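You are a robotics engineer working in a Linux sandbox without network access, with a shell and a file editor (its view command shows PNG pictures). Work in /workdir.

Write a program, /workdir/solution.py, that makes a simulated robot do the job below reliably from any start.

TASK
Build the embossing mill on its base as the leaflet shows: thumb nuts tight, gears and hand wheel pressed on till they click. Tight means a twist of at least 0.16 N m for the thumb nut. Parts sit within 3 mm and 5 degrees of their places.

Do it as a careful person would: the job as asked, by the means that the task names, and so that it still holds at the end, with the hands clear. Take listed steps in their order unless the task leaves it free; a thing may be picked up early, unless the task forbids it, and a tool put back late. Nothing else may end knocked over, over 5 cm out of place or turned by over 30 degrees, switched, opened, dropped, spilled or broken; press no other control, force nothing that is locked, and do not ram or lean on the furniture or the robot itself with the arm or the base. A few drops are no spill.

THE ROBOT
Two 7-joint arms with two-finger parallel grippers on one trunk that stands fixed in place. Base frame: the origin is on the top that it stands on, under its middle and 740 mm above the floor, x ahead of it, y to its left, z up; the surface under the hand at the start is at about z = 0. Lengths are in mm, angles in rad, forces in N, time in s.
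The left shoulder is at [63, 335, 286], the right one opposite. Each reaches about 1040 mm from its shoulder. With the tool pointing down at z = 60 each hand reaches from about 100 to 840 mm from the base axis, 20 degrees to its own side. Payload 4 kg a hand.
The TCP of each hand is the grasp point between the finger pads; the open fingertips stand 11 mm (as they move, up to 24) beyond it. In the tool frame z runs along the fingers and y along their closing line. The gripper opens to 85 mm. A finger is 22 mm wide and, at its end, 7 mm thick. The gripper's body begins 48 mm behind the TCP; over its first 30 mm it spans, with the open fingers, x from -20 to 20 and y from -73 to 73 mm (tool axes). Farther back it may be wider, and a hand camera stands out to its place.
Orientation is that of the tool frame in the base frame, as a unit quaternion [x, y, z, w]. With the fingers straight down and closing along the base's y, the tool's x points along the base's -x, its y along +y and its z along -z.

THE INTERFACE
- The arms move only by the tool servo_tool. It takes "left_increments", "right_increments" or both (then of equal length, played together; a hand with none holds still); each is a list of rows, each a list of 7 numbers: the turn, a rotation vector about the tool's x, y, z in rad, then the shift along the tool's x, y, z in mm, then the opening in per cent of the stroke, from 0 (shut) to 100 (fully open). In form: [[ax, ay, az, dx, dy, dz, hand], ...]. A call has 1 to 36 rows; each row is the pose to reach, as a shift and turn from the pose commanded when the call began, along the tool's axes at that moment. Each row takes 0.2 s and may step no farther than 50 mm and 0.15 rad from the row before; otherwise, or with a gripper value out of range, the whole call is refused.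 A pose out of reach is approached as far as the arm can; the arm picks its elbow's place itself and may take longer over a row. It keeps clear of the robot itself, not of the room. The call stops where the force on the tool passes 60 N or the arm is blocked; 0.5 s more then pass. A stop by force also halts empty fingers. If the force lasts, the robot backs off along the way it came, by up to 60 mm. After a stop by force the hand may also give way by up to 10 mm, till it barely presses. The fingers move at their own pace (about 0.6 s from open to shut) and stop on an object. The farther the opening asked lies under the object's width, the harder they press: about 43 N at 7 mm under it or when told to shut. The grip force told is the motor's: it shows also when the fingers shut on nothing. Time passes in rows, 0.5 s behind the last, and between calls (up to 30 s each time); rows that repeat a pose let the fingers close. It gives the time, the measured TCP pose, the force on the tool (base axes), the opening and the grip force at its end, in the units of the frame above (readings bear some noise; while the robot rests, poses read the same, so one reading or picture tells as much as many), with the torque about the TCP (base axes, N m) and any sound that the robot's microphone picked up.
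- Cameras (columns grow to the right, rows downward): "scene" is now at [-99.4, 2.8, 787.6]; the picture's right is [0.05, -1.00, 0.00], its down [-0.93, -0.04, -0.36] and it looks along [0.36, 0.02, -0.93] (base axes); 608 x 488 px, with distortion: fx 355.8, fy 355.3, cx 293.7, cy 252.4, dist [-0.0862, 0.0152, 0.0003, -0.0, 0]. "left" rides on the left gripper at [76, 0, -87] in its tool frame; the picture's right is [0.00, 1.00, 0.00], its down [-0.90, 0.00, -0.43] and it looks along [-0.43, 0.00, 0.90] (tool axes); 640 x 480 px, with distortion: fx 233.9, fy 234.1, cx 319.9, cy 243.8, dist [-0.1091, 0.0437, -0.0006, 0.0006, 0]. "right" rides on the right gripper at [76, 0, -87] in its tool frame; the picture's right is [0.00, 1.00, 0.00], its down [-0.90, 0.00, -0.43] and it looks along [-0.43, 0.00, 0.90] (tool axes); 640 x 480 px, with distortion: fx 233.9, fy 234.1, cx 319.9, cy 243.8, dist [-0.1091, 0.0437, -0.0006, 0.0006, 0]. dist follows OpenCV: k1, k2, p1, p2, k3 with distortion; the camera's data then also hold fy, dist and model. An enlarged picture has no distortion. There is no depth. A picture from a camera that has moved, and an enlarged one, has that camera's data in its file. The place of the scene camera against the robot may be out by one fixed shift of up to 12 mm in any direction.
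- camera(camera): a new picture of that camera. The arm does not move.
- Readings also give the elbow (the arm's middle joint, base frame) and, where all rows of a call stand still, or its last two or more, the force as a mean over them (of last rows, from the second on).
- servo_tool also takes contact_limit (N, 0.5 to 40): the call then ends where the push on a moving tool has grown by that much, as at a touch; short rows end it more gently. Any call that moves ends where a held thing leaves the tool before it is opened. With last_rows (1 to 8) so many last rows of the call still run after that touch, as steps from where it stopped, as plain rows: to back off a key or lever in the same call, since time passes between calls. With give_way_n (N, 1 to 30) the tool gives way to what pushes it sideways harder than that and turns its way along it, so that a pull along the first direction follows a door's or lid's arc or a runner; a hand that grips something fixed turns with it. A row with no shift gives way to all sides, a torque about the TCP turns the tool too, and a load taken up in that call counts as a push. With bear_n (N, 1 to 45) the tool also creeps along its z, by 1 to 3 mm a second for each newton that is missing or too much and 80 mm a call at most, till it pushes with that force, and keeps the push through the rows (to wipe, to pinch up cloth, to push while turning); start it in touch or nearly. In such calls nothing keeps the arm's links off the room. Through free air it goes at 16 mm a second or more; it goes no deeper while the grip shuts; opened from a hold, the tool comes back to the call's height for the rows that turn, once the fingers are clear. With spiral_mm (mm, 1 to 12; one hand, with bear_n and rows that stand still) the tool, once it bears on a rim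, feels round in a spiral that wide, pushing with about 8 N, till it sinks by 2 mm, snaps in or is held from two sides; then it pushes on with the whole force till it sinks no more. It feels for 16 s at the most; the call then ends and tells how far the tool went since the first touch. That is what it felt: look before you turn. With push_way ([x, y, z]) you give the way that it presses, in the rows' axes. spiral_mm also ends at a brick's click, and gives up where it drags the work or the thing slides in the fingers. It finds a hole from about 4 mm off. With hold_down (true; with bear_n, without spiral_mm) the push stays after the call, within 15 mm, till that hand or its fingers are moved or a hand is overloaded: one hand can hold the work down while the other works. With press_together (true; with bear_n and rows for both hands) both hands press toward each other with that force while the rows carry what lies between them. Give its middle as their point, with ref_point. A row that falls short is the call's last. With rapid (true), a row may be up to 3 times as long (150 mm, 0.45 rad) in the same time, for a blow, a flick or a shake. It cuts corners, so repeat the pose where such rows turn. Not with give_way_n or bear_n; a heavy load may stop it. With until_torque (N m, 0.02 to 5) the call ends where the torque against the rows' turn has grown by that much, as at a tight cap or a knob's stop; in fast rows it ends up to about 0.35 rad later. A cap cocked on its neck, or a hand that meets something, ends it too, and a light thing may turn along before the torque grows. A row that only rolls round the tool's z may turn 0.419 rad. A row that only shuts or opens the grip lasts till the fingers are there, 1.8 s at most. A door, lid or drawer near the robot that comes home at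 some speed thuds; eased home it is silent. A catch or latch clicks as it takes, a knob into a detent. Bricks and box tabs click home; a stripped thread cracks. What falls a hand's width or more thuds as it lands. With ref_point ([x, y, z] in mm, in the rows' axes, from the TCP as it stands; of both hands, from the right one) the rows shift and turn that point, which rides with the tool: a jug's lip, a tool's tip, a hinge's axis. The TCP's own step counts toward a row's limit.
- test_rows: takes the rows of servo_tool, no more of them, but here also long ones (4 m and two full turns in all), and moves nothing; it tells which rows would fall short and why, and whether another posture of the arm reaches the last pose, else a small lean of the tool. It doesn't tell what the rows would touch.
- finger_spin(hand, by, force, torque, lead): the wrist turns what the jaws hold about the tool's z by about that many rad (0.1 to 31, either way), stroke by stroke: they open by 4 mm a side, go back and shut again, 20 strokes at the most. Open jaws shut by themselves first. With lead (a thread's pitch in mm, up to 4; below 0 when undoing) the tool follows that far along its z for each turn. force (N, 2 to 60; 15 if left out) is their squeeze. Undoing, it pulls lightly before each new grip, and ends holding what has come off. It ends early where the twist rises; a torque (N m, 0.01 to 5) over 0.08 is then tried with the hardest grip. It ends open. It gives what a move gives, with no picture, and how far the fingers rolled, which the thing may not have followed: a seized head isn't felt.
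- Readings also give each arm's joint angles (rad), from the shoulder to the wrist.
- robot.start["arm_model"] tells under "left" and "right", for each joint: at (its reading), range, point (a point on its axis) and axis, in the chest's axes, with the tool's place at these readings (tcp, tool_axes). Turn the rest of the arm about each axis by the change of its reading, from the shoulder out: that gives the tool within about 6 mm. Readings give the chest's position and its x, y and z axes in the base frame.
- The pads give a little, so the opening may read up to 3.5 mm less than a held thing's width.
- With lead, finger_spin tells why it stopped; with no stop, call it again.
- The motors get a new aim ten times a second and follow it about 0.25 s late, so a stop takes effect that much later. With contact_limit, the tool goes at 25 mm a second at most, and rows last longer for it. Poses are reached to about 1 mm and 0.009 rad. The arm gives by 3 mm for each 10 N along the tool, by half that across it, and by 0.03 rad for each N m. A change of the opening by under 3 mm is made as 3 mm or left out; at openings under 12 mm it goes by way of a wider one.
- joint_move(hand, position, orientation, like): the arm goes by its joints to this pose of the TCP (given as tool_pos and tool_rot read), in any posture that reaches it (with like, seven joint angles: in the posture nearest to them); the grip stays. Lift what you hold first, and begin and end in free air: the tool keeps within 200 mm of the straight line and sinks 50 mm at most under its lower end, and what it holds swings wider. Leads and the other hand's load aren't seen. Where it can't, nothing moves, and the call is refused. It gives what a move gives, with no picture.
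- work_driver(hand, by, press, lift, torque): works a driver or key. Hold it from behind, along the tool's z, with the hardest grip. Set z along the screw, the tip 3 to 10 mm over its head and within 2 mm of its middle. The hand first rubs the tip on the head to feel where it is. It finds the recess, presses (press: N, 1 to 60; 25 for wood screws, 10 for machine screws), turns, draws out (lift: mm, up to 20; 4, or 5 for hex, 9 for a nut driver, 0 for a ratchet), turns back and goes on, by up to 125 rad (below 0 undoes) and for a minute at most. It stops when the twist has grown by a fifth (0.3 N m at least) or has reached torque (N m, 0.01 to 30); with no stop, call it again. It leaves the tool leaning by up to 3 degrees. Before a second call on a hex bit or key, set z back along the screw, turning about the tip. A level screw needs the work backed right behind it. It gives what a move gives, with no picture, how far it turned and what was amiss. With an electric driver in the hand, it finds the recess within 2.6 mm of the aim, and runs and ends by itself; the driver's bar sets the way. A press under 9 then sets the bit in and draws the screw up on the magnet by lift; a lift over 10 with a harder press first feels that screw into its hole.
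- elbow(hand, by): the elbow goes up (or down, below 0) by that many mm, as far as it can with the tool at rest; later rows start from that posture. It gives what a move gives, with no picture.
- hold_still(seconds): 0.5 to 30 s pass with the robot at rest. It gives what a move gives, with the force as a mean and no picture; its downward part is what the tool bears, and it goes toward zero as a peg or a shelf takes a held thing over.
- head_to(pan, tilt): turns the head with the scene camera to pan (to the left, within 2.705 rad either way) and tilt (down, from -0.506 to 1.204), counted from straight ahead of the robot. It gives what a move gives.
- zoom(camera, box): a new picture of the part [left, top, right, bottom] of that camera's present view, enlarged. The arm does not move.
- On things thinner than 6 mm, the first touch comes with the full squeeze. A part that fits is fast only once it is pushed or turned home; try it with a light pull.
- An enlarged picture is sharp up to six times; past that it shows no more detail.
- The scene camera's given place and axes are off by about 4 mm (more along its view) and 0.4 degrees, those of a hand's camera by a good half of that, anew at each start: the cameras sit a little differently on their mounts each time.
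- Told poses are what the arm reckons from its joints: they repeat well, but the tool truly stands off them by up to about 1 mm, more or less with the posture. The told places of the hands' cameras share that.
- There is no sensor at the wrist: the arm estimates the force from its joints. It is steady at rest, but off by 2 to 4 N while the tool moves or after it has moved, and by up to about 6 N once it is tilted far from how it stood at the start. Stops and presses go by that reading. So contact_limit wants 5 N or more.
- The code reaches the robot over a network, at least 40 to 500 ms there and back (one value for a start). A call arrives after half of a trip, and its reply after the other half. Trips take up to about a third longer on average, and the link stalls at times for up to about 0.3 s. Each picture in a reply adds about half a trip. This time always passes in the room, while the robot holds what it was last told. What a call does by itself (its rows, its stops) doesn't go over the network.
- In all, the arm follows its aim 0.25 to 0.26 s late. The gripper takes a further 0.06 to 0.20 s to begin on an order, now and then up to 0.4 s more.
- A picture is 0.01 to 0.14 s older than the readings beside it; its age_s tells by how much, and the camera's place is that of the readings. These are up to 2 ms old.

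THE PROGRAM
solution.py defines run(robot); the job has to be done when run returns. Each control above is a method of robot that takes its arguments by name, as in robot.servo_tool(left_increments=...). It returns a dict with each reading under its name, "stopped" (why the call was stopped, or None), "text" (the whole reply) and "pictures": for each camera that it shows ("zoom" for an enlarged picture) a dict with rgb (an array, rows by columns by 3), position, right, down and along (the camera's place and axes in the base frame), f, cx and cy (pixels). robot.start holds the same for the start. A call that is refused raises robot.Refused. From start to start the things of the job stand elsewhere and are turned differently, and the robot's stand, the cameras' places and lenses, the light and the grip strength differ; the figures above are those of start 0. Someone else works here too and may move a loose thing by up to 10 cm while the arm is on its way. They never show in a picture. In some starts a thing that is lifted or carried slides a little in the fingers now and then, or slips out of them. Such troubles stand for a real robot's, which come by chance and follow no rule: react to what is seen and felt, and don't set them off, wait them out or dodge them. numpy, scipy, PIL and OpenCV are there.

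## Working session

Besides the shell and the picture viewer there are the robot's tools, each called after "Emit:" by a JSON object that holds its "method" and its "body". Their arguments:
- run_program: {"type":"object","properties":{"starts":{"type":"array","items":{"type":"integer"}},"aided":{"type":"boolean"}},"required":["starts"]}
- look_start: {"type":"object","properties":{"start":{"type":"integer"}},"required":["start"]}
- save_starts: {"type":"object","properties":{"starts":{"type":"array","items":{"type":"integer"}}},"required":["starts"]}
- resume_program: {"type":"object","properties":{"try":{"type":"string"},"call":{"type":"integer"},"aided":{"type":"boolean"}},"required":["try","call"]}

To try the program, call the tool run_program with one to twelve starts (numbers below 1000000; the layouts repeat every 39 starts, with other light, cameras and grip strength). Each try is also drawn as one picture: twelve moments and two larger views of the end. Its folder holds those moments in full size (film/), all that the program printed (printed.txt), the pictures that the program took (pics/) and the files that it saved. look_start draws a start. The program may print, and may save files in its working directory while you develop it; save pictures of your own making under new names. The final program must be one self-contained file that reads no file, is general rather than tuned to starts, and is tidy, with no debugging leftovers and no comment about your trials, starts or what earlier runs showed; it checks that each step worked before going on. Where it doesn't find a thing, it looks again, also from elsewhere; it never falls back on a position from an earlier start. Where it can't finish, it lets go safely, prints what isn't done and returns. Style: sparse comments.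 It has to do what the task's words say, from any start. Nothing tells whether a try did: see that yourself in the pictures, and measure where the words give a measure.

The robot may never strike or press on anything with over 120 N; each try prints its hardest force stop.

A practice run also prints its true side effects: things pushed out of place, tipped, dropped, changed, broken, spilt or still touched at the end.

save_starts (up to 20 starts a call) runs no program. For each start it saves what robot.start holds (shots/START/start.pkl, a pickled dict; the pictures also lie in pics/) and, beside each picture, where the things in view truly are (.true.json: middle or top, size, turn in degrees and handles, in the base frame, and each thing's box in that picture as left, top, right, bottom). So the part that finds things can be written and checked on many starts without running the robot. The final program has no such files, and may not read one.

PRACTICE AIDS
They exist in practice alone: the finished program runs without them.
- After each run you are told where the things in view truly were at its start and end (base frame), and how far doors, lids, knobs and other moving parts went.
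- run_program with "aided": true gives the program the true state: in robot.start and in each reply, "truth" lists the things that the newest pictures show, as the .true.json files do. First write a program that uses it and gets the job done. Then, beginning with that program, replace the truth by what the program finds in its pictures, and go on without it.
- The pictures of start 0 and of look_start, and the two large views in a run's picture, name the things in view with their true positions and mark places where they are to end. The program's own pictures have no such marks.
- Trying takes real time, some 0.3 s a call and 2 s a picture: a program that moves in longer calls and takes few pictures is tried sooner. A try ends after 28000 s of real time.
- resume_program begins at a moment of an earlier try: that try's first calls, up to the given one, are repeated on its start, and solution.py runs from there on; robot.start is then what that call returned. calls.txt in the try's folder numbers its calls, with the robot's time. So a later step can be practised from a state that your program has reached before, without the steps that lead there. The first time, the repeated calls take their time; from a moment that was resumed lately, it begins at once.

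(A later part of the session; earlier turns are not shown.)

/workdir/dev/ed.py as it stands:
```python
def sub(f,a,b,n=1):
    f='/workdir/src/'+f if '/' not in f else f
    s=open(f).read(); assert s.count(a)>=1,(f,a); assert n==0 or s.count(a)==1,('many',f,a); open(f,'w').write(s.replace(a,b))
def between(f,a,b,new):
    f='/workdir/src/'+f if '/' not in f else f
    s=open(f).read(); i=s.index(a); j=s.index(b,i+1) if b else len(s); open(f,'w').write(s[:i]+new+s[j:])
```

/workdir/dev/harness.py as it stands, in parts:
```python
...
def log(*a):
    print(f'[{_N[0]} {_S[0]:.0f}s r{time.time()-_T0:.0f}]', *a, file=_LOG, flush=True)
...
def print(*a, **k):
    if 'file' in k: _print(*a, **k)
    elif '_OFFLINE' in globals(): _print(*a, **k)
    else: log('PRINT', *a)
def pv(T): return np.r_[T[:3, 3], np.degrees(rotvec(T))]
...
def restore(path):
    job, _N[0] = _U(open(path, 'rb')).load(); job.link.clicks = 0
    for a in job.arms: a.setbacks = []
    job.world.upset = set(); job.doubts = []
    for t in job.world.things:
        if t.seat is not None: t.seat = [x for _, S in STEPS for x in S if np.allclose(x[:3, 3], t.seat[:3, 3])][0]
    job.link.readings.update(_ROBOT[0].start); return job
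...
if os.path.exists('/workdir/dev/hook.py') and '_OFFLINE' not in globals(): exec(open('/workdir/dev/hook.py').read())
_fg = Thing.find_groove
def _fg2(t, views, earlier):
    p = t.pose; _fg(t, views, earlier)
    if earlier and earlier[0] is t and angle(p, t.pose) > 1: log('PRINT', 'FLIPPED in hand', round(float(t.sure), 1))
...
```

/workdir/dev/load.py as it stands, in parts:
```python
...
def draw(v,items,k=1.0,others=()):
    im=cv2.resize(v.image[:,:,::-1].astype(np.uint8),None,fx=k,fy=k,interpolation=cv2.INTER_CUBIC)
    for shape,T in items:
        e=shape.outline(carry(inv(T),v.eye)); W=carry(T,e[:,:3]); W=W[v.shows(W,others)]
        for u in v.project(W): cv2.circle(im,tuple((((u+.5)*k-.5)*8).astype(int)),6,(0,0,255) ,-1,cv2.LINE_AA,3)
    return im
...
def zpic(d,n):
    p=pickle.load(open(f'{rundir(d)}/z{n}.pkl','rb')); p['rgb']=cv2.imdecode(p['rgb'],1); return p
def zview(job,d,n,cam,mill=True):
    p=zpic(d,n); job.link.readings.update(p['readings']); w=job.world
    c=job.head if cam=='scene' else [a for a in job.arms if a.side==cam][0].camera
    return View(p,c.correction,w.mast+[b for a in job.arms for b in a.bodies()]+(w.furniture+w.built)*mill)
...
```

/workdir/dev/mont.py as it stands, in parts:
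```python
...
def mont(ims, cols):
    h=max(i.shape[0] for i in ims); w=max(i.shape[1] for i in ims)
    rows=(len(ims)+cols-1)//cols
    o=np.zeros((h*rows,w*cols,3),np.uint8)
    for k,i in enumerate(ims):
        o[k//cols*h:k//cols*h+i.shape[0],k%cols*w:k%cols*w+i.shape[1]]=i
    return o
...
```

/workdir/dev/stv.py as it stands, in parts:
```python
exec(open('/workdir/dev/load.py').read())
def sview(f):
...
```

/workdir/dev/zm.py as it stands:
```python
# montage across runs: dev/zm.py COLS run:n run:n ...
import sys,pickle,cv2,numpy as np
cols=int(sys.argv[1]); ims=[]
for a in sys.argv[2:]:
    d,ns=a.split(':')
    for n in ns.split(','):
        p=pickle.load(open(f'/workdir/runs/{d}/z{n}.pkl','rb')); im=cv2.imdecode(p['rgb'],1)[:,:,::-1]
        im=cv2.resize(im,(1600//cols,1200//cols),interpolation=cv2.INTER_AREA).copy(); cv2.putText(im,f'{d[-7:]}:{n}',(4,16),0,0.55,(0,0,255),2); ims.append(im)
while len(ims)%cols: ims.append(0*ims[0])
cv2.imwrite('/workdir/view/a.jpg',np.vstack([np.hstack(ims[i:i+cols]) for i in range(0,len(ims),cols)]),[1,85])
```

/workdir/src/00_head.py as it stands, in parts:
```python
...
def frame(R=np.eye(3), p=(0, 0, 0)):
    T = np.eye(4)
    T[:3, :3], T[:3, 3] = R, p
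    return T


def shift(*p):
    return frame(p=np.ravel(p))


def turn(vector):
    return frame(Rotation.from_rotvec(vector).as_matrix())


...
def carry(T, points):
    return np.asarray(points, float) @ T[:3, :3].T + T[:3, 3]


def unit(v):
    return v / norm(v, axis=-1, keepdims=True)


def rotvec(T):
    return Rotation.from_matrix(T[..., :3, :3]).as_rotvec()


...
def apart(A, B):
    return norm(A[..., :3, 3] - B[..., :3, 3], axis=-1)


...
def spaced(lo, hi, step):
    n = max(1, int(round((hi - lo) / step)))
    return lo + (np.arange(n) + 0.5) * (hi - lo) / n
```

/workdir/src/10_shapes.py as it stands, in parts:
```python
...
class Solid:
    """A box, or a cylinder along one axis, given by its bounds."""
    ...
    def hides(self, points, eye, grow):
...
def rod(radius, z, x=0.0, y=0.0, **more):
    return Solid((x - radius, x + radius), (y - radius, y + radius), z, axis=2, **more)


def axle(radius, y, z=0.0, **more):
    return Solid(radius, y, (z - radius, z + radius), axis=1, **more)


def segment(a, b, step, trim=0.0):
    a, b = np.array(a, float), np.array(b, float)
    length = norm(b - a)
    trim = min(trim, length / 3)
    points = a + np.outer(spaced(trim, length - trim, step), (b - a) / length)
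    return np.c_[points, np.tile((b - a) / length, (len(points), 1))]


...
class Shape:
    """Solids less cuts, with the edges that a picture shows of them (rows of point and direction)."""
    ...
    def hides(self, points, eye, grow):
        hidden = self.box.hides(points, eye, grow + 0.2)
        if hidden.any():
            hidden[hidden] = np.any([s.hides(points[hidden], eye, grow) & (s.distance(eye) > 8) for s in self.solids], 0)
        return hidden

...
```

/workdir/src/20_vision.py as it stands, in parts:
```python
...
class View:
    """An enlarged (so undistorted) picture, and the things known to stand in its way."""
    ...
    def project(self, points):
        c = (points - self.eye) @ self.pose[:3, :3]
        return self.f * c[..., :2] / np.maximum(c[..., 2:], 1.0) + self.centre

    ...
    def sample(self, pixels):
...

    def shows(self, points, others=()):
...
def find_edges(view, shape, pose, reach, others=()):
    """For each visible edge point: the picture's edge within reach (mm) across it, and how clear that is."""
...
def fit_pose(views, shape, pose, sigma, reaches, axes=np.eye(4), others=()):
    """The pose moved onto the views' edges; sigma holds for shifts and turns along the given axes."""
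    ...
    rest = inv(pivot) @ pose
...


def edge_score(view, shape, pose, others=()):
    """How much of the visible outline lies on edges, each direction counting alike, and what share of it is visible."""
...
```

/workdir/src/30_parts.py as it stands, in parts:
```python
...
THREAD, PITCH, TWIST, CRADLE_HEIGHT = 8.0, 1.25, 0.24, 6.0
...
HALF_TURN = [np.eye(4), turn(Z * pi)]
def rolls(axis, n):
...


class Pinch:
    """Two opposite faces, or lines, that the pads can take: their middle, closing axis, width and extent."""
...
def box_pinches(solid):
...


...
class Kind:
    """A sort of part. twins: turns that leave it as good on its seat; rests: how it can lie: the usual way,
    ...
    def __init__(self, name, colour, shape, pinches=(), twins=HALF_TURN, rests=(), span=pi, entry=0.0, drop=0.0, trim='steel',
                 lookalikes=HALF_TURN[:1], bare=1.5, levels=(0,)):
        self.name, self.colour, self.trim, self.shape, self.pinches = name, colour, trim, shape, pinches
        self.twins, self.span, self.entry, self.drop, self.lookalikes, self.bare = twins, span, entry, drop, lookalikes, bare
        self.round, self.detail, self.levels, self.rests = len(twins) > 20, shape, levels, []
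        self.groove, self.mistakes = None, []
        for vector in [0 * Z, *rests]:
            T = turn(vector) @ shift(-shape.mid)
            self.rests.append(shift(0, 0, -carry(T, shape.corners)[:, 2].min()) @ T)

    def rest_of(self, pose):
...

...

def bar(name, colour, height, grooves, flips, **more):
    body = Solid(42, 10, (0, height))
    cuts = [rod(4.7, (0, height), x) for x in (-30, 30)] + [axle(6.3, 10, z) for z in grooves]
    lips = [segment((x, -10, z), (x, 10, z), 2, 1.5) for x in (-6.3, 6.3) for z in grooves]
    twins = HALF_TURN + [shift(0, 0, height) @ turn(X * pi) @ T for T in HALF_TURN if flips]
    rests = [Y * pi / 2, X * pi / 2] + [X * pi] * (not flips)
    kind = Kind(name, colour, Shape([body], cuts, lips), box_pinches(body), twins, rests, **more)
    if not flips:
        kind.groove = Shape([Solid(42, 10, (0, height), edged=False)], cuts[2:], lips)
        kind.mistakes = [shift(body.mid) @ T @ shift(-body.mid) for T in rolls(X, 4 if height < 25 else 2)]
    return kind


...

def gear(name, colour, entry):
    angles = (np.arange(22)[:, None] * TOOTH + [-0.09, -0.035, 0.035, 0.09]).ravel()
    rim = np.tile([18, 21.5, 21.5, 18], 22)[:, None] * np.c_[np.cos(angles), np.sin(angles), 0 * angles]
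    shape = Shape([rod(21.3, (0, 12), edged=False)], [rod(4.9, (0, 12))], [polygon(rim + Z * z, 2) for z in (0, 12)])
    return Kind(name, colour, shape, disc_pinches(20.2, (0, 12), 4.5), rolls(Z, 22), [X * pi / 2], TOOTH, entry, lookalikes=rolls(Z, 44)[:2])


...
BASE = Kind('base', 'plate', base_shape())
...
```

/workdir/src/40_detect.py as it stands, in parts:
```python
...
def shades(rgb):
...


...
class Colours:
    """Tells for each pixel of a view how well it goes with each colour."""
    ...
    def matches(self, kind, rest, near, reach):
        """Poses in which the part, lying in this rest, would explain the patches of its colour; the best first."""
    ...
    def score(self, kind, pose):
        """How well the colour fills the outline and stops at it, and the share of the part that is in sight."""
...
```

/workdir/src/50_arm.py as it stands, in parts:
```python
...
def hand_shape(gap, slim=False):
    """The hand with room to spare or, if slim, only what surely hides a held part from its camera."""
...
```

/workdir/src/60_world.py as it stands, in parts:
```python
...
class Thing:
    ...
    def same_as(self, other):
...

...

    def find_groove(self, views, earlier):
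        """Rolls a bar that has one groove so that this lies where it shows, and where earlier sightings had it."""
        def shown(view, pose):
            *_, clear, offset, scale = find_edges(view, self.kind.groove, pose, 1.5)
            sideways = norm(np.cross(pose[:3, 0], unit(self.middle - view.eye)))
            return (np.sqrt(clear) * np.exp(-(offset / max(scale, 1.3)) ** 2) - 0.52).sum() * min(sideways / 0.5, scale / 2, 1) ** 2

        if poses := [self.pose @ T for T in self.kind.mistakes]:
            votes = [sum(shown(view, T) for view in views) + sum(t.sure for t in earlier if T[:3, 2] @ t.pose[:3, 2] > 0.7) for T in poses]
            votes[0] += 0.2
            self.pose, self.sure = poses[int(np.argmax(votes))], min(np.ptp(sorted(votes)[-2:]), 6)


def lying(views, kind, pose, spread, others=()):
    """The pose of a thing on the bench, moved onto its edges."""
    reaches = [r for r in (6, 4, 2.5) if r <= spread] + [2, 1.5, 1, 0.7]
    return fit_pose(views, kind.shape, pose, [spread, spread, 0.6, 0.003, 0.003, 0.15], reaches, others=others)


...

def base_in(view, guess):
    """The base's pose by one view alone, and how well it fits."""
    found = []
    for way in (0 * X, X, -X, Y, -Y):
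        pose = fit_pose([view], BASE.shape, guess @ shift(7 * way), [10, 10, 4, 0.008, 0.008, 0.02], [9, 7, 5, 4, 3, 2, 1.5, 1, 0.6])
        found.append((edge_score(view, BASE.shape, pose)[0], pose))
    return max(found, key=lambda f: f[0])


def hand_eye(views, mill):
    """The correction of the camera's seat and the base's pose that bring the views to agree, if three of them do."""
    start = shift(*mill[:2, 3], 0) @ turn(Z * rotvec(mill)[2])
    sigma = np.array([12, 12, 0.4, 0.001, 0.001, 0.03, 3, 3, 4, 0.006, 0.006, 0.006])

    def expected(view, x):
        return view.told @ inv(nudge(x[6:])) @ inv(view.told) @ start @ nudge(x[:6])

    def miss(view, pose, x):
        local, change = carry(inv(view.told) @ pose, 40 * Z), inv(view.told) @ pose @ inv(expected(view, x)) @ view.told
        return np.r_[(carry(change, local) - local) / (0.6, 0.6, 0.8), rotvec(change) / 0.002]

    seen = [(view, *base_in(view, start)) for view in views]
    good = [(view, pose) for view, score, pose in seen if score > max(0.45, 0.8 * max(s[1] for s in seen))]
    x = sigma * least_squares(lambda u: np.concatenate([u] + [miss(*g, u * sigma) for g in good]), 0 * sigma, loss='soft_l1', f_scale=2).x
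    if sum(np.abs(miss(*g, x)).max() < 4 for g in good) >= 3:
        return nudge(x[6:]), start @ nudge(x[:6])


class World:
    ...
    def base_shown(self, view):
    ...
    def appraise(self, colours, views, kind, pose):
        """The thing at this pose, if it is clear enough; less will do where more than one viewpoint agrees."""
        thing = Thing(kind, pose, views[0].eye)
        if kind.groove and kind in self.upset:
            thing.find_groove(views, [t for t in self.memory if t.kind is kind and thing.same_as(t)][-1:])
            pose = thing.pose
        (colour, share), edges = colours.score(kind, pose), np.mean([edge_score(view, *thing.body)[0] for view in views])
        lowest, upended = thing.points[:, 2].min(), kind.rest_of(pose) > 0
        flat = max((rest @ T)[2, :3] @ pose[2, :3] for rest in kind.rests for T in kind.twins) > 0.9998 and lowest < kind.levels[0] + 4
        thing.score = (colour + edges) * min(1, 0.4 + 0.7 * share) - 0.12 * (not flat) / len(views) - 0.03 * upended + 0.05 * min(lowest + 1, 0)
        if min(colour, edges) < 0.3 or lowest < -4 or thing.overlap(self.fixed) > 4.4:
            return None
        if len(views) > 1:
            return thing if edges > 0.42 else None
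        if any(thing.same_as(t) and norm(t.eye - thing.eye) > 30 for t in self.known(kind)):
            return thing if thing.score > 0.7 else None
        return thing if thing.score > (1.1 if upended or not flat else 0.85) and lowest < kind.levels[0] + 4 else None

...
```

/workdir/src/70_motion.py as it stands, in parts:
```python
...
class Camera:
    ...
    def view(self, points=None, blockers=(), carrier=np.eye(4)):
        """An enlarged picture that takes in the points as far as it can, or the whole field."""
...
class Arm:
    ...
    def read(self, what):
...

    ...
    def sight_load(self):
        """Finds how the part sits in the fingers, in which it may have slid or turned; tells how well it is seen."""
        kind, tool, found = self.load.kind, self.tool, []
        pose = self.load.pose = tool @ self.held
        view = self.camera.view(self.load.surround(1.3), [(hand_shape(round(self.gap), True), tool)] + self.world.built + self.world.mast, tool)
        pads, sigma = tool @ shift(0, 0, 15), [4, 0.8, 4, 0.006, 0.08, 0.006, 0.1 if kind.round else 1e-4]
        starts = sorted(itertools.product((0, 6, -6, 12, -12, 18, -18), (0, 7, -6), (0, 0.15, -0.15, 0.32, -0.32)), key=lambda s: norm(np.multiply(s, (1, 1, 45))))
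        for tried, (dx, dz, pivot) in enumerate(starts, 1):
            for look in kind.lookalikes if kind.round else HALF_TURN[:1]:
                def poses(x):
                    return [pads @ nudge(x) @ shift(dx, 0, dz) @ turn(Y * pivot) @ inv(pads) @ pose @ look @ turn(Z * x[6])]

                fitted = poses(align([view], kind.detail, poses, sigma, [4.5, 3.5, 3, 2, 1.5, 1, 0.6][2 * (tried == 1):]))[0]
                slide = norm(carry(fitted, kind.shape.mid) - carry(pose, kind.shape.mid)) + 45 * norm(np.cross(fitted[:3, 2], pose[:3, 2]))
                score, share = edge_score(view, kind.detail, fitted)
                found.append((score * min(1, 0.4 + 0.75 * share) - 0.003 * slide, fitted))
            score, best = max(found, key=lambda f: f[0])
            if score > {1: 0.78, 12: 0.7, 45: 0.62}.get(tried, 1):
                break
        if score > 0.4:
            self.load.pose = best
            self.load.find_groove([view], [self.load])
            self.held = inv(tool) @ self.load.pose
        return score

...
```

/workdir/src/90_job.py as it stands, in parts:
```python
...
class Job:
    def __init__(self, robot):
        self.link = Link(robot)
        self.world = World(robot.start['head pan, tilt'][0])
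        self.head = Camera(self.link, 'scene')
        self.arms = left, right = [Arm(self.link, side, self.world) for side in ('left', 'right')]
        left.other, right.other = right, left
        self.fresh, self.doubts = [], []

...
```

View /workdir/view/a.jpg

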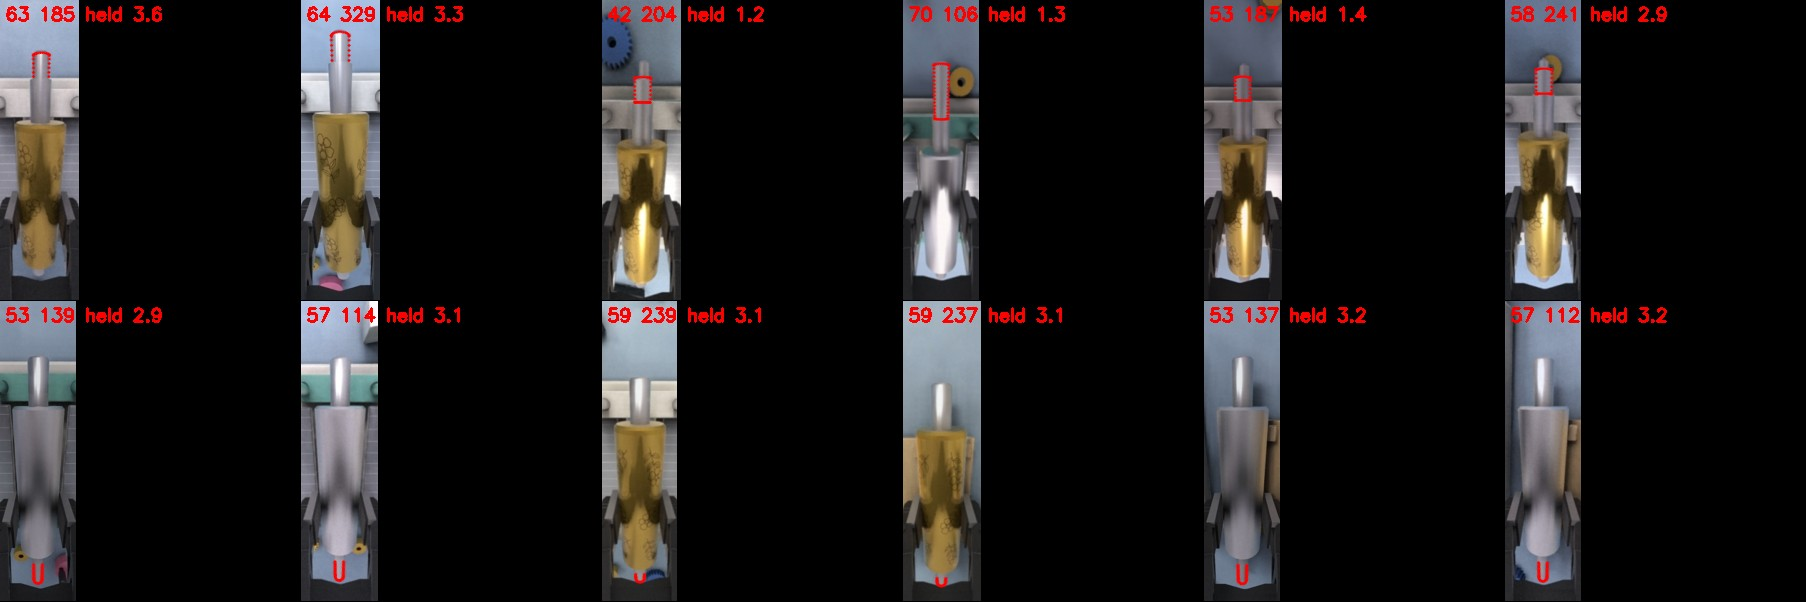

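```bash
cd /workdir; export OMP_NUM_THREADS=1; cat > /tmp/e4.py <<'EOF'
exec(open('/workdir/dev/ed.py').read())
sub('30_parts.py', """        self.groove, self.mistakes = None, []
""", "")
sub('30_parts.py', """bare=1.5, levels=(0,)):""", """bare=1.5, levels=(0,), mark=None):""")
sub('30_parts.py', """        self.round, self.detail, self.levels, self.rests = len(twins) > 20, shape, levels, []
""", """        self.round, self.detail, self.levels, self.mark, self.rests = len(twins) > 20, shape, levels, mark, []
""")
between('30_parts.py', "def bar(", "def gear(", '''class Groove:
    """What tells a bar's top from its other faces."""
    axis = Z

    def __init__(self, body, cuts, lips):
        self.shape = Shape([Solid(*zip(body.lo, body.hi), edged=False)], cuts, lips)
        self.mistakes = np.array([shift(body.mid) @ T @ shift(-body.mid) for T in rolls(X, 4 if np.ptp(body.half[1:]) < 3 else 2)])

    def shown(self, view, pose):
        """Above zero where its edges show, below where they are missing."""
        *_, clear, offset, scale = find_edges(view, self.shape, pose, 1.5)
        sideways = norm(np.cross(pose[:3, 0], unit(pose[:3, 3] - view.eye)))
        return (np.sqrt(clear) * np.exp(-(offset / max(scale, 1.3)) ** 2) - 0.52).sum() * min(sideways / 0.5, scale / 2, 1) ** 2


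class Stub:
    """What tells a roller's ends apart."""
    axis, mistakes = Y, np.array(HALF_TURN)

    def __init__(self, end):
        self.end, self.body, self.stubless = end, Shape([axle(16.3, 59)]), Shape([axle(16.3, 59), axle(6, 83)])

    def shown(self, view, pose):
        """Above zero where its place has the journal's colour, below where it has that of the background."""
        eye, along, colours = carry(inv(pose), view.eye), spaced(85, self.end + 1, 1.5), []
        for ys, offsets, rest in ((along, (-2, 0, 2), self.stubless), (along, (-12, -9, 9, 12), self.stubless), (range(67, 82), (-3, 0, 3), self.body)):
            points = (np.outer(ys, -Y)[:, None] + np.outer(offsets, unit(np.cross(Y, eye)))).reshape(-1, 3)
            points = carry(pose, points[~rest.hides(1.5 * points - 0.5 * eye, eye, 0.5)])
            points = points[view.shows(points)]
            if len(points) < 4:
                return 0.0
            colours.append(np.median(shades(view.sample(view.project(points)[None])[0]), 0) / (0.5, 0.04, 0.04))
        stub, beside, journal = colours
        return norm(stub - beside) - norm(stub - journal)


def bar(name, colour, height, grooves, flips, **more):
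    body = Solid(42, 10, (0, height))
    cuts = [rod(4.7, (0, height), x) for x in (-30, 30)] + [axle(6.3, 10, z) for z in grooves]
    lips = [segment((x, -10, z), (x, 10, z), 2, 1.5) for x in (-6.3, 6.3) for z in grooves]
    twins = HALF_TURN + [shift(0, 0, height) @ turn(X * pi) @ T for T in HALF_TURN if flips]
    rests = [Y * pi / 2, X * pi / 2] + [X * pi] * (not flips)
    return Kind(name, colour, Shape([body], cuts, lips), box_pinches(body), twins, rests, mark=None if flips else Groove(body, cuts[2:], lips), **more)


def roller(name, colour, end, **more):
    ends = [axle(6, (59, 83), painted=False), axle(6, (-83, -59), painted=False), axle(4.5, (-end, -83), painted=False)]
    leans = [turn(Y * a) for a in (0, 0.17, -0.17, 0.34, -0.34)]
    pinches = [Pinch(0 * X, X, 31.2, (0, 45, 0), T) for T in leans]
    return Kind(name, colour, Shape([axle(16.3, 59)] + ends), pinches, leans, span=2 * pi, lookalikes=HALF_TURN,
                levels=(CRADLE_HEIGHT - 0.6, -0.6), mark=Stub(end), **more)


''')
between('60_world.py', "    def find_groove(", "def lying(", '''    def orient(self, views, earlier, upset=True):
        """Of the poses that look alike but for the part's mark, takes the one in which that shows, and showed earlier."""
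        mark = self.kind.mark
        poses = [T for T in self.pose @ mark.mistakes if upset or not self.kind.rest_of(T)] if mark else []
        if len(poses) > 1:
            votes = [sum(mark.shown(view, T) for view in views) +
                     sum(t.sure for t in earlier if (T[:3, :3] @ mark.axis) @ t.pose[:3, :3] @ mark.axis > 0.7) for T in poses]
            votes[0] += 0.2
            self.pose, self.sure = poses[int(np.argmax(votes))], min(np.ptp(sorted(votes)[-2:]), 6)


''')
sub('60_world.py', """        if kind.groove and kind in self.upset:
            thing.find_groove(views, [t for t in self.memory if t.kind is kind and thing.same_as(t)][-1:])
            pose = thing.pose
""", """        earlier = [t for t in self.memory if t.kind is kind and norm(t.middle - thing.middle) < 0.35 * kind.shape.radius]
        thing.orient(views, earlier[-1:], kind in self.upset)
        pose = thing.pose
""")
sub('70_motion.py', "self.load.find_groove([view], [self.load])", "self.load.orient([view], [self.load])")
EOF
python3 /tmp/e4.py; sed -i 's/Thing.find_groove/Thing.orient/g; s/^def _fg2(t, views, earlier):/def _fg2(t, views, earlier, *a):/; s/_fg(t, views, earlier)$/_fg(t, views, earlier, *a)/' dev/harness.py; tail -6 dev/harness.py
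dev/l 033_start65 0 40 170; python3 dev/zm.py 4 033_start65:1,2,3,6,8,10,12,14
```

```text
if os.path.exists('/workdir/dev/hook.py') and '_OFFLINE' not in globals(): exec(open('/workdir/dev/hook.py').read())
_fg = Thing.orient
def _fg2(t, views, earlier, *a):
    p = t.pose; _fg(t, views, earlier, *a)
    if earlier and earlier[0] is t and angle(p, t.pose) > 1: log('PRINT', 'FLIPPED in hand', round(float(t.sure), 1))
Thing.orient = _fg2
4 sv left 15 {} [525.5, 329.2, 794.8] gap 85.2 F [-3.8, -0.5, -3.4]  
5 sv right 9 {} [248.7, 73.1, 271.5] gap 85.2 F [0.5, -1.2, 3.5]  
7 sv right 14 {} [275.4, 17.3, 203.6] gap 85.2 F [0.7, -0.5, 1.1]  
9 sv right 15 {} [286.4, 86.2, 229.3] gap 85.2 F [-0.7, -0.3, 1.3]  
11 sv right 14 {} [239.7, 107.8, 199.8] gap 85.2 F [-0.1, -0.1, 0.4]  
13 sv right 6 {} [257.8, 70.9, 271.2] gap 85.2 F [1.3, -1.0, 1.4]  
15 sv right 14 {} [208.1, 34.8, 203.0] gap 85.2 F [1.5, 0.1, 1.5]  
17 sv right 15 {} [230.5, 99.3, 230.2] gap 85.2 F [0.1, 0.8, 0.4]  
19 sv right 14 {} [282.1, 97.8, 199.7] gap 85.2 F [-1.3, -1.2, 1.1]  
21 sv right 9 {} [249.1, 75.0, 272.0] gap 85.2 F [-1.1, 0.5, 0.5]  
23 sv right 14 {} [251.0, 14.2, 202.6] gap 85.2 F [0.8, -1.2, 1.8]  
25 sv right 15 {} [287.2, 71.8, 229.5] gap 85.2 F [-1.1, -1.4, 1.3]  
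27 sv right 14 {} [254.1, 111.4, 200.2] gap 85.2 F [1.4, -1.4, 1.4]  
28 Traceback (most recent call last):
 File "solution.py", line 2331, in run
 job = Job(robot); job.prepare(); save(job, 'prepared')
 ~~~~~~~~~~~^^
 File "solution.py", line 1888, in prepare
 world.face_triangle(self.calibrate(self.use(arm)))
 ~~~~~~~~~~~~~~^^^^^^^^^^^^^^^
 File "solution.py", line 1870, in calibrate
 raise Trouble(f'the base does not fit the pictures of the {arm.side} hand')
<run_path>.Trouble: the base does not fit the pictures of the right hand
```

View /workdir/view/a.jpg

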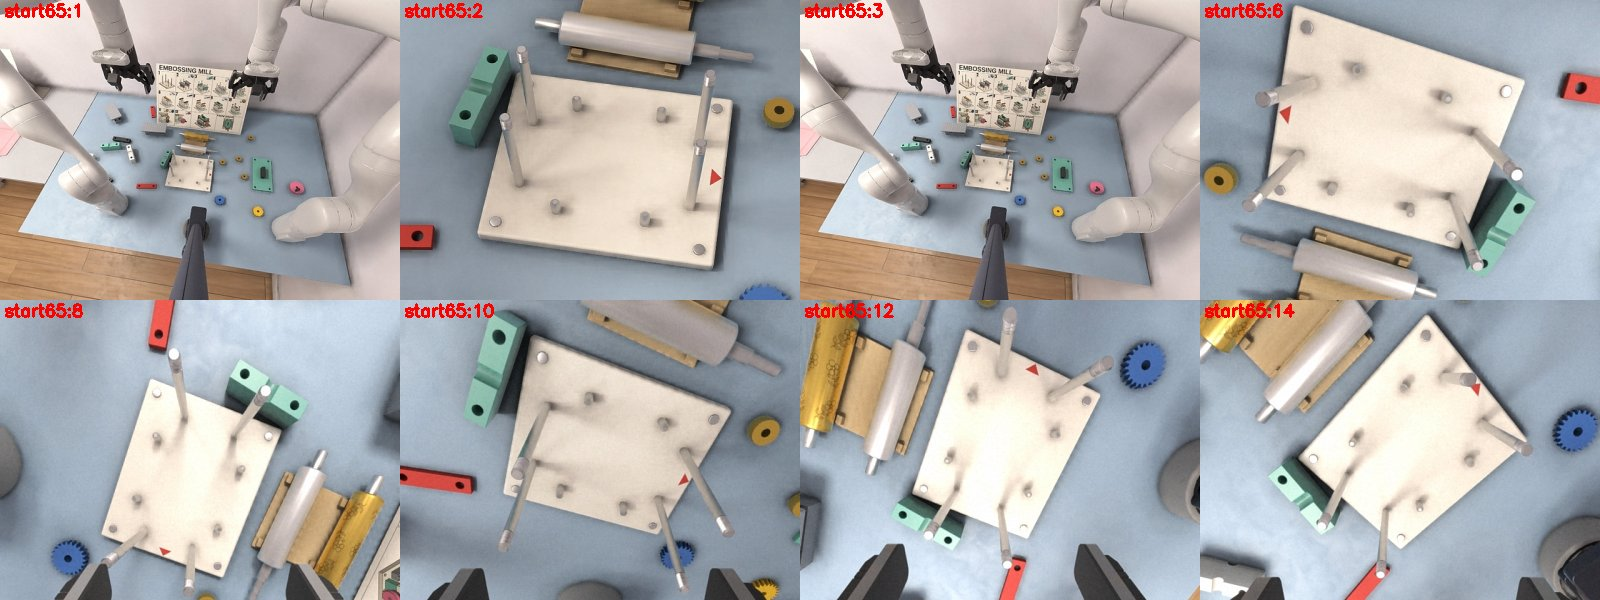

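```bash
cd /workdir; export OMP_NUM_THREADS=1; cat > /tmp/t65.py <<'EOF'
exec(open('/workdir/dev/load.py').read())
d='runs/033_start65'
p1=zpic(d,1); print(p1['readings'].keys())
w=World(p1['readings']['head pan, tilt'][0])
v=View(p1,np.eye(4),w.mast)
colours = Colours(v, w.over_bench)
for s, pose in colours.matches(BASE, np.eye(4), 300 * X, 500)[:4]:
    pose2 = fit_pose([v], BASE.shape, pose, [8, 8, 8, 0.005, 0.005, 0.1], [8, 6, 4, 3, 2])
    print(round(s,2),pv(pose),pv(pose2),colours.score(BASE, pose2)[0], edge_score(v, BASE.shape, pose2)[0])
m=w.base_shown(v); close=View(zpic(d,2),np.eye(4),w.mast)
m=fit_pose([close], BASE.shape, m, [4, 4, 4, 0.005, 0.005, 0.02], [4, 3, 2, 1.5]); print(pv(m),edge_score(close,BASE.shape,m))
ims=[draw(close,[(BASE.shape,m)])]
for n in (6,8,10,12,14):
    v=View(zpic(d,n)); start=shift(*m[:2, 3], 0) @ turn(Z * rotvec(m)[2]); s,pose=base_in(v,start); print(n,round(s,2),pv(pose)); ims.append(draw(v,[(BASE.shape,pose)]))
cv2.imwrite('view/a.jpg',cv2.resize(mont([cv2.resize(i,(640,480)) for i in ims],3),None,fx=.8,fy=.8,interpolation=cv2.INTER_AREA),[1,90])
EOF
python3 /tmp/t65.py
```

```text
dict_keys(['stopped', 'time_s', 'left_tool_pos', 'left_tool_rot', 'left_wrist_force', 'left_moment', 'left_finger_gap', 'left_finger_force', 'left_joint angles', 'left_elbow', 'right_tool_pos', 'right_tool_rot', 'right_wrist_force', 'right_moment', 'right_finger_gap', 'right_finger_force', 'right_joint angles', 'right_elbow', 'chest position', 'chest axes', 'head pan, tilt', '0.89 times; it has an f, cx and cy of its own'])
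0.89 [255.18  76.32   0.     0.     0.     2.9 ] [254.67  75.7   -0.84   0.21  -0.13   0.35] 0.9075905 0.7187216217180623
0.33 [ 116.82 -357.57    0.      0.      0.     84.19] [ 116.52 -353.08    6.38    0.     -0.07   82.47] 0.3634292 0.23012521077262585
0.27 [ 117.06 -448.04    0.      0.      0.    130.65] [ 118.21 -458.85  -10.87    0.09    0.17  131.98] 0.59789824 0.19474007250846773
[253.63  74.83  -1.98   0.34   0.27   0.17] (np.float64(0.6794104392509839), 1.0)
6 0.66 [247.17  60.06   4.19  -0.02   0.14   0.1 ]
8 0.27 [252.12  67.94  -4.07  -0.68   0.29   0.98]
10 0.35 [250.21  68.6    2.81  -0.12  -0.23   0.09]
12 0.26 [250.84  68.67  -4.87   0.47   0.52   0.87]
14 0.3 [249.26  67.49   2.1   -0.34   1.     0.06]
```

```bash
cd /workdir; export OMP_NUM_THREADS=1; cat > /tmp/e5.py <<'EOF'
exec(open('/workdir/dev/ed.py').read())
between('60_world.py', "def base_in(", "def hand_eye(", '''def base_in(view, guess):
    """The base's pose by one view alone, and how well it fits; the search widens while that is poor."""
    found = []
    for radius, count in ((0, 1), (7, 4), (14, 8), (22, 12)):
        for T in rolls(Z, count):
            pose = fit_pose([view], BASE.shape, guess @ shift(radius * T[:3, 0]), [10, 10, 4, 0.008, 0.008, 0.02], [9, 7, 5, 4, 3, 2, 1.5, 1, 0.6])
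            found.append((edge_score(view, BASE.shape, pose)[0], pose))
        score, pose = max(found, key=lambda f: f[0])
        if radius and score > 0.55:
            break
    return score, pose


''')
EOF
python3 /tmp/e5.py; cat > /tmp/t65.py <<'EOF'
exec(open('/workdir/dev/load.py').read())
import io; _LOG=io.StringIO()
rng=np.random.default_rng(0)
for d in ['runs/033_start65']+sorted(glob.glob('runs/033_start*'))[::2]:
    ns=[int(l[1:].split()[0]) for l in open(d+'/log.txt') if '] zoom right' in l][:4]
    if '65' in d: m=shift(253.6,74.8,0)
    else: a=rng.uniform(0,7); m=restore(d+'/prepared.ck').world.mill@shift(22*np.cos(a),22*np.sin(a),0)@turn(Z*rng.normal(0,.015))
    views=[View(zpic(d,n),np.eye(4),[(hand_shape(85),frame(Rotation.from_quat(zpic(d,n)['readings']['right_tool_rot']).as_matrix(),zpic(d,n)['readings']['right_tool_pos']))]) for n in ns]
    t0=time.time(); r=hand_eye(views,m); t=time.time()-t0
    print(d,r and (pv(r[0]),pv(r[1])),[round(float(base_in(v,m)[0]),2) for v in views],f'{t:.0f}s',flush=True)
EOF
python3 /tmp/t65.py; grep -h "^\[[0-9]* [0-9]*s r[0-9]*\] mill" runs/033_start*/log.txt | cut -c1-300
```

```text
runs/033_start65 (array([-0.45, -0.86,  3.85, -0.02,  0.08, -0.03]), array([248.61,  60.28,  -0.  ,   0.02,   0.  ,   0.15])) [0.66, 0.68, 0.68, 0.64] 10s
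runs/033_start42 (array([-0.24, -2.15,  1.33, -0.15,  0.11, -0.13]), array([299.  ,   8.85,  -0.  ,  -0.01,  -0.04,   0.11])) [0.7, 0.68, 0.7, 0.62] 12s
runs/033_start60 (array([ 2.05,  1.91,  2.42, -0.16, -0.17, -0.01]), array([ 297.85, -189.49,   -0.03,   -0.01,    0.07,   -0.2 ])) [0.73, 0.67, 0.65, 0.69] 16s
runs/033_start62 (array([ 2.03, -0.48,  1.73, -0.27, -0.06, -0.07]), array([296.71,  11.65,  -0.08,   0.01,   0.05,   0.29])) [0.68, 0.69, 0.7, 0.66] 21s
runs/033_start64 (array([ 0.56,  1.37, -4.69, -0.09,  0.04, -0.13]), array([248.61,  59.44,  -0.1 ,  -0.  ,   0.05,   0.07])) [0.7, 0.72, 0.7, 0.7] 19s
runs/033_start66 (array([ 1.09, -0.1 , -3.95, -0.27, -0.14, -0.1 ]), array([297.42,  10.75,  -0.1 ,  -0.02,   0.01,   0.21])) [0.68, 0.68, 0.69, 0.65] 17s
runs/033_start68 (array([-1.73, -3.36, -3.25, -0.01,  0.14, -0.12]), array([298.57, 108.39,  -0.06,  -0.06,   0.04,   0.14])) [0.73, 0.71, 0.71, 0.68] 16s
[29 62s r253] mill [300.17  10.95   0.04   0.02  -0.07   0.13] bench [-347.86 -596.69  451.51  586.69] corr [array([ 0.78,  1.9 ,  0.7 ,  0.02, -0.12,  0.11]), array([-0.18, -2.27,  1.37, -0.17,  0.09, -0.11]), array([-3.73,  7.76, -0.04,  0.29, -0.07, -0.01])]
[33 73s r260] mill [300.21 -89.88   0.04  -0.03  -0.17  -0.12] bench [-348.8  -598.48  454.27  604.  ] corr [array([ 0.13, -0.75,  4.18, -0.12, -0.08,  0.07]), array([-1.12, -0.42, -1.87, -0.16,  0.07, -0.04]), array([-1.57, 11.72,  2.52,  0.31,  0.54,  0.53])]
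[31 62s r268] mill [ 296.67 -189.16   -0.      0.02    0.07   -0.03] bench [-347.73 -596.99  451.14  603.79] corr [array([-2.26, -2.14, -4.55, -0.04, -0.09, -0.02]), array([ 2.02,  1.9 ,  2.44, -0.16, -0.16, -0.02]), array([ 4.57,  0.38, -1.47,  0.18, -0.08, -0.04])]
[38 81s r327] mill [297.14 109.27   0.05  -0.04   0.01  -0.03] bench [-347.53 -598.68  451.21  599.44] corr [array([ 2.42, -0.14,  0.03, -0.15,  0.12, -0.05]), array([-0.64,  1.91, -1.74, -0.49,  0.21, -0.13]), array([ 9.83, -4.12,  9.46,  0.39, -0.01,  0.15])]
[29 56s r271] mill [297.05   9.47   0.05  -0.02   0.03   0.15] bench [-349.31 -598.42  451.87  602.58] corr [array([-0.57, -0.05,  0.29, -0.25,  0.16,  0.17]), array([ 2.09, -0.55,  1.72, -0.28, -0.08, -0.05]), array([ 4.31, -3.42,  8.5 ,  0.27,  0.  ,  0.07])]
[31 56s r264] mill [298.35 110.04  -0.01  -0.06  -0.02   0.12] bench [-347.85 -598.11  451.19  599.94] corr [array([-1.26,  0.54, -3.32, -0.15, -0.26, -0.41]), array([ 2.02,  0.74, -4.14,  0.03,  0.12, -0.13]), array([ 5.63,  6.45, -2.91,  0.  , -0.22, -0.  ])]
[29 54s r210] mill [247.8   60.16   0.08  -0.04   0.05   0.23] bench [-348.51 -599.14  450.71  601.6 ] corr [array([ 1.82,  1.29,  3.56, -0.07,  0.06,  0.08]), array([ 0.58,  1.34, -4.65, -0.1 ,  0.04, -0.11]), array([ 1.12,  9.91, -5.32,  0.11, -0.36, -0.18])]
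[34 72s r264] mill [297.32   8.96   0.04  -0.06   0.04   0.17] bench [-348.38 -598.67  452.28  602.21] corr [array([ 2.29, -0.79,  1.  , -0.04,  0.27, -0.03]), array([ 1.07, -0.05, -3.87, -0.25, -0.14, -0.11]), array([ 0.69, -3.04,  3.34,  0.45, -0.05, -0.27])]
[34 72s r242] mill [298.51 109.04   0.01  -0.03   0.02   0.13] bench [-349.78 -600.05  450.79  601.65] corr [array([ 0.27, -0.34, -3.18, -0.09, -0.02, -0.03]), array([-0.96,  3.08, -2.19, -0.07,  0.08,  0.09]), array([-9.47, -3.66,  5.18,  0.4 , -0.06, -0.39])]
[30 59s r251] mill [299.22 110.95   0.03  -0.    -0.01   0.23] bench [-349.09 -598.66  452.01  603.5 ] corr [array([-0.5 , -0.51,  2.59, -0.23,  0.08,  0.05]), array([-1.75, -3.35, -3.29, -0.01,  0.15, -0.11]), array([ 4.67,  6.77, -3.86,  0.41, -0.16, -0.47])]
[33 78s r297] mill [297.18 -89.37   0.04   0.02   0.04   0.2 ] bench [-348.23 -598.28  451.83  602.29] corr [array([-0.39,  0.87, -2.44, -0.11,  0.06,  0.24]), array([ 0.49, -0.25,  1.46,  0.04, -0.03, -0.02]), array([ 3.96, -2.57,  0.87, -0.03, -0.05, -0.41])]
```

```bash
cd /workdir; dev/l 033_start68 424 462 190; echo; dev/l 033_start61 447 457 220; grep -m3 "hardest" runs/033_start61/log.txt | cut -c1-600
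```

```text
424 offset ('thumb nut', 0.92, ([ 0.5 , 0.57, -0.7 , -0.83, -0.11, 0. ])) (1.3s)
424 RESULT True
424 CKPT p17 call 424
424 ===== 18 yellow gear
424 choose ('yellow gear', 'left', 5.34, 'grasp', ([ 6.53, 0. , 25.26, 0. , -135.01, -0. ]), 'tilt', 45, 'open', 56.4, 'rel', 0.0, ([ 0., -83., 94.])) (3.7s)
425 sv left 1 {'cl': 40} [268.0, 40.0, 190.6] gap 56.8 F [-1.1, 1.4, -2.3]  
426 sv left 13 {} [212.6, -298.8, 111.5] gap 56.8 F [-0.8, -0.3, -3.2]  
427 update 3 [('blue gear', 164.2, -198.6, 6.3, 11, 'r0t0', 1.69), ('yellow gear', 205.4, -299.8, 6.5, 8, 'r0t0', 1.57)]
427 choose ('yellow gear', 'left', 4.03, 'grasp', ([ 6.53, -0. , 25.26, 0. , -135.01, 0. ]), 'tilt', 45, 'open', 56.4, 'rel', 0.0, ([ 0., -83., 94.])) (2.7s)
428 sv left 2 {} [211.9, -298.8, 42.7] gap 56.8 F [-0.6, 0.2, -0.7]  
429 sv left 1 {'cl': 9} [211.7, -299.4, 25.8] gap 56.8 F [-1.4, 0.9, -2.1]  
430 sv left 1 {'cl': 40} [211.9, -299.2, 25.6] gap 38.5 F [-1.2, 0.9, -1.7]  
431 sight_load 0.96 moved [0.37 0.73 0. ] [ 0.11 0.04 -0.06] at [-8.55 0.73 18.33]
432 sv left 18 {} [292.3, -41.5, 107.9] gap 38.5 F [-2.5, -1.0, -3.3]  
433 sv left 4 {} [301.0, -27.4, 100.4] gap 38.5 F [-2.4, 1.0, -1.3]  
434 sight_load 0.94 moved [-1.49 -0.7 0.8 ] [-0.02 -0.94 0.05] at [-10.04 0.02 19.13]
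435 sight_seat (([-0.62, -0.48, -2.76, 0.04, 0.04, 0.05]), 'part', ([ 1.89, 0.41, 31.51, 0.69, -0.47, -0.52])) (1.6s)
436 sv left 3 {} [298.4, -12.6, 100.6] gap 38.5 F [-3.8, 0.4, -2.9]  
437 sv left 6 {'cl': 8} [299.5, 2.6, 100.4] gap 38.5 F [-3.4, -3.1, -2.0]  
437 advance (True, (0, 5, 4, 8), 'part', ([ 0.25, 0.11, 1.63, -0.34, 0.27, -0.02])) (17.7s)
438 sv left 1 {'cl': 40} [299.6, 3.7, 100.2] gap 46.0 F [-2.3, -0.3, -1.9]  
439 sv left 2 {} [299.8, -24.6, 99.8] gap 46.0 F [-2.2, 0.4, -2.5]  
439 RESULT False
439 CKPT p18 call 439
439 ===== 19 blue gear
439 choose ('blue gear', 'left', 5.37, 'grasp', ([ 1.69, 6.31, 25.25, 85.37, -111.26, 35.38]), 'tilt', 45, 'open', 56.4, 'rel', 0.0, ([ 0., -83., 54.])) (3.9s)
440 sv left 1 {'cl': 40} [299.8, -24.5, 99.9] gap 57.2 F [-2.3, 0.5, -2.5]  
441 sv left 16 {} [165.1, -192.1, 109.6] gap 57.2 F [0.3, 4.2, -0.1]  
442 update 2 [('blue gear', 165.0, -199.1, 6.5, 11, 'r0t0', 1.68)]
442 choose ('blue gear', 'left', 4.01, 'grasp', ([ 1.69, 6.3 , 25.25, 85.39, -111.28, 35.37]), 'tilt', 45, 'open', 56.4, 'rel', 0.0, ([ 0., -83., 54.])) (3.2s)
443 sv left 2 {} [165.2, -192.3, 42.3] gap 57.2 F [-2.0, 2.1, -1.2]  
444 sv left 1 {'cl': 9} [165.8, -192.4, 25.6] gap 57.2 F [-1.3, 1.3, -1.4]  
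445 sv left 1 {'cl': 40} [165.9, -192.2, 25.5] gap 39.2 F [-1.2, 1.1, -1.3]  
446 sight_load 0.9 moved [ 1.21 -0.48 -0.73] [ 0.14 -0.58 -0.15] at [-7.77 -0.37 17.52]
447 sv left 21 {} [298.1, -44.2, 60.7] gap 39.2 F [-1.2, -0.2, -1.5]  
448 sight_load 0.96 moved [-2.11 0.16 1.24] [-0.01 0.6 -0.01] at [-9.88 -0.21 18.76]
449 sight_seat (([-0.21, 0. , -0.77, 0.01, -0.01, -0.01]), 'part', ([-1.2 , 0.2 , 46.72, -0.5 , 0.32, -0.07])) (1.5s)
450 sv left 3 {} [299.6, -32.4, 60.7] gap 39.2 F [-3.0, -0.7, -1.3]  
451 sv left 10 {'cl': 8} [298.9, 3.1, 60.2] gap 39.2 F [-1.4, 1.1, -1.2]  
451 advance (True, (0, 5, 4, 8), 'part', ([-0.03, -0.05, -0.64, 0.05, -0.11, -0.07])) (24.0s)
452 sv left 1 {'cl': 40} [298.9, 2.9, 60.1] gap 46.0 F [-1.2, 1.1, -1.4]  
453 sv left 3 {} [299.4, -46.1, 59.9] gap 46.0 F [-1.8, 0.3, -2.6]  
454 sv left 1 {} [298.5, -35.6, 63.8] gap 46.0 F [-1.7, -0.7, -2.6]  
455 sv left 1 {'cl': 40} [298.6, -35.9, 63.9] gap 16.1 F [-2.5, 0.0, -2.7]  
456 sv left 6 {'cl': 7} [299.7, -9.3, 63.3] gap 16.1 F [-2.1, -1.2, -3.1]  
457 sv left 3 {'bear_n': 24, 'push_way': ([-0.71, 0.01, 0.71])} [298.5, -6.8, 64.6] gap 16.1 F [-1.8, -20.3, -4.9]  
457 pressed 2.5 moment [ 0.04 -0.34 -0.32]
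458 sv left 3 {'bear_n': 35, 'push_way': ([-0.72, 0.01, 0.69])} [298.4, -5.7, 64.9] gap 16.1 F [-2.7, -28.5, -0.3]  HEARD snap
458 pressed 1.1 moment [ 0.01 -0.43 -0.32]
459 sv left 2 {'cl': 20} [300.0, -15.7, 62.4] gap 16.1 F [-2.7, 1.6, -2.8]  
460 sv left 2 {'cl': 20} [299.9, -35.4, 62.2] gap 16.1 F [-2.8, 1.6, -0.7]  
460 push ('felt', -2.4) (64.2s)
460 RESULT True
460 CKPT p19 call 460
460 ===== 20 hand wheel
460 choose ('hand wheel', 'left', 4.54, 'grasp', ([ -3.37, -1.94, 23.38, -151.24, -40.52, -62.63]), 'tilt', 45, 'open', 72, 'rel', 0.0, ([ 0., -95., 54.])) (1.8s)
461 sv left 1 {} [300.0, -35.8, 90.6] gap 16.1 F [-1.1, -0.2, -2.1]  
462 sv left 1 {'cl': 40} [300.0, -35.9, 90.2] gap 71.9 F [-1.0, -0.3, -1.9]  

447 sv right 2 {} [296.3, -67.7, 51.8] gap 63.3 F [1.3, 0.0, -0.2]  
448 sv right 1 {'cl': 40} [296.2, -67.7, 51.9] gap 16.0 F [1.3, 0.2, -0.1]  
449 sv right 8 {'cl': 7} [296.1, -31.6, 51.4] gap 16.0 F [0.7, -0.8, -1.2]  
450 sv right 3 {'bear_n': 24, 'push_way': ([ 0.34, -0. , 0.94])} [296.7, -26.0, 51.7] gap 16.3 F [-2.0, -20.3, 2.6]  HEARD snap
450 pressed 5.6 moment [ 0.65 -0.02 -0.38]
451 sv right 2 {'cl': 20} [296.4, -60.4, 51.4] gap 16.0 F [0.8, 0.5, -2.0]  
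452 PRINT LEAN ar: 33 N
452 sv right 2 {'cl': 20} [292.1, -64.6, 51.0] gap 16.0 F [1.1, 0.3, -0.7]  
453 PRINT LEAN ar: 52 N
453 sv right 2 {'cl': 20} [289.3, -65.9, 50.7] gap 16.0 F [0.6, -0.4, -1.1]  
453 push ('felt', -4.6) (28.2s)
453 RESULT True
453 CKPT p20 call 453
454 PRINT LEAN ar: 57 N
454 sv right 2 {} [287.2, -64.9, 55.6] gap 16.0 F [0.5, -0.9, -0.8]  STOP stopped in row 2 (right hand): the arm was blocked (upper arm on something outside) 
455 sv right 2 {} [287.0, -65.4, 146.1] gap 16.0 F [0.1, -0.1, -1.4]  
456 sv right 36 {} [647.6, -334.2, 743.9] gap 16.0 F [2.1, 0.0, -0.3]  
457 sv right 4 {} [616.8, -328.6, 692.2] gap 16.0 F [3.4, 0.2, 0.0]  
457 DONE
[454 1666s r3105]    text: right joints allow a turn about the tool's z of: [3.142, -2.967] | the right upper arm leant on something, up to 62 N | hardest press of base, trunk or arm so far: 57 N | stops so far: 1 | stopped in row 2 (right hand): the arm was blocked (upper arm on something outside); the commanded pose is now the measured one
```

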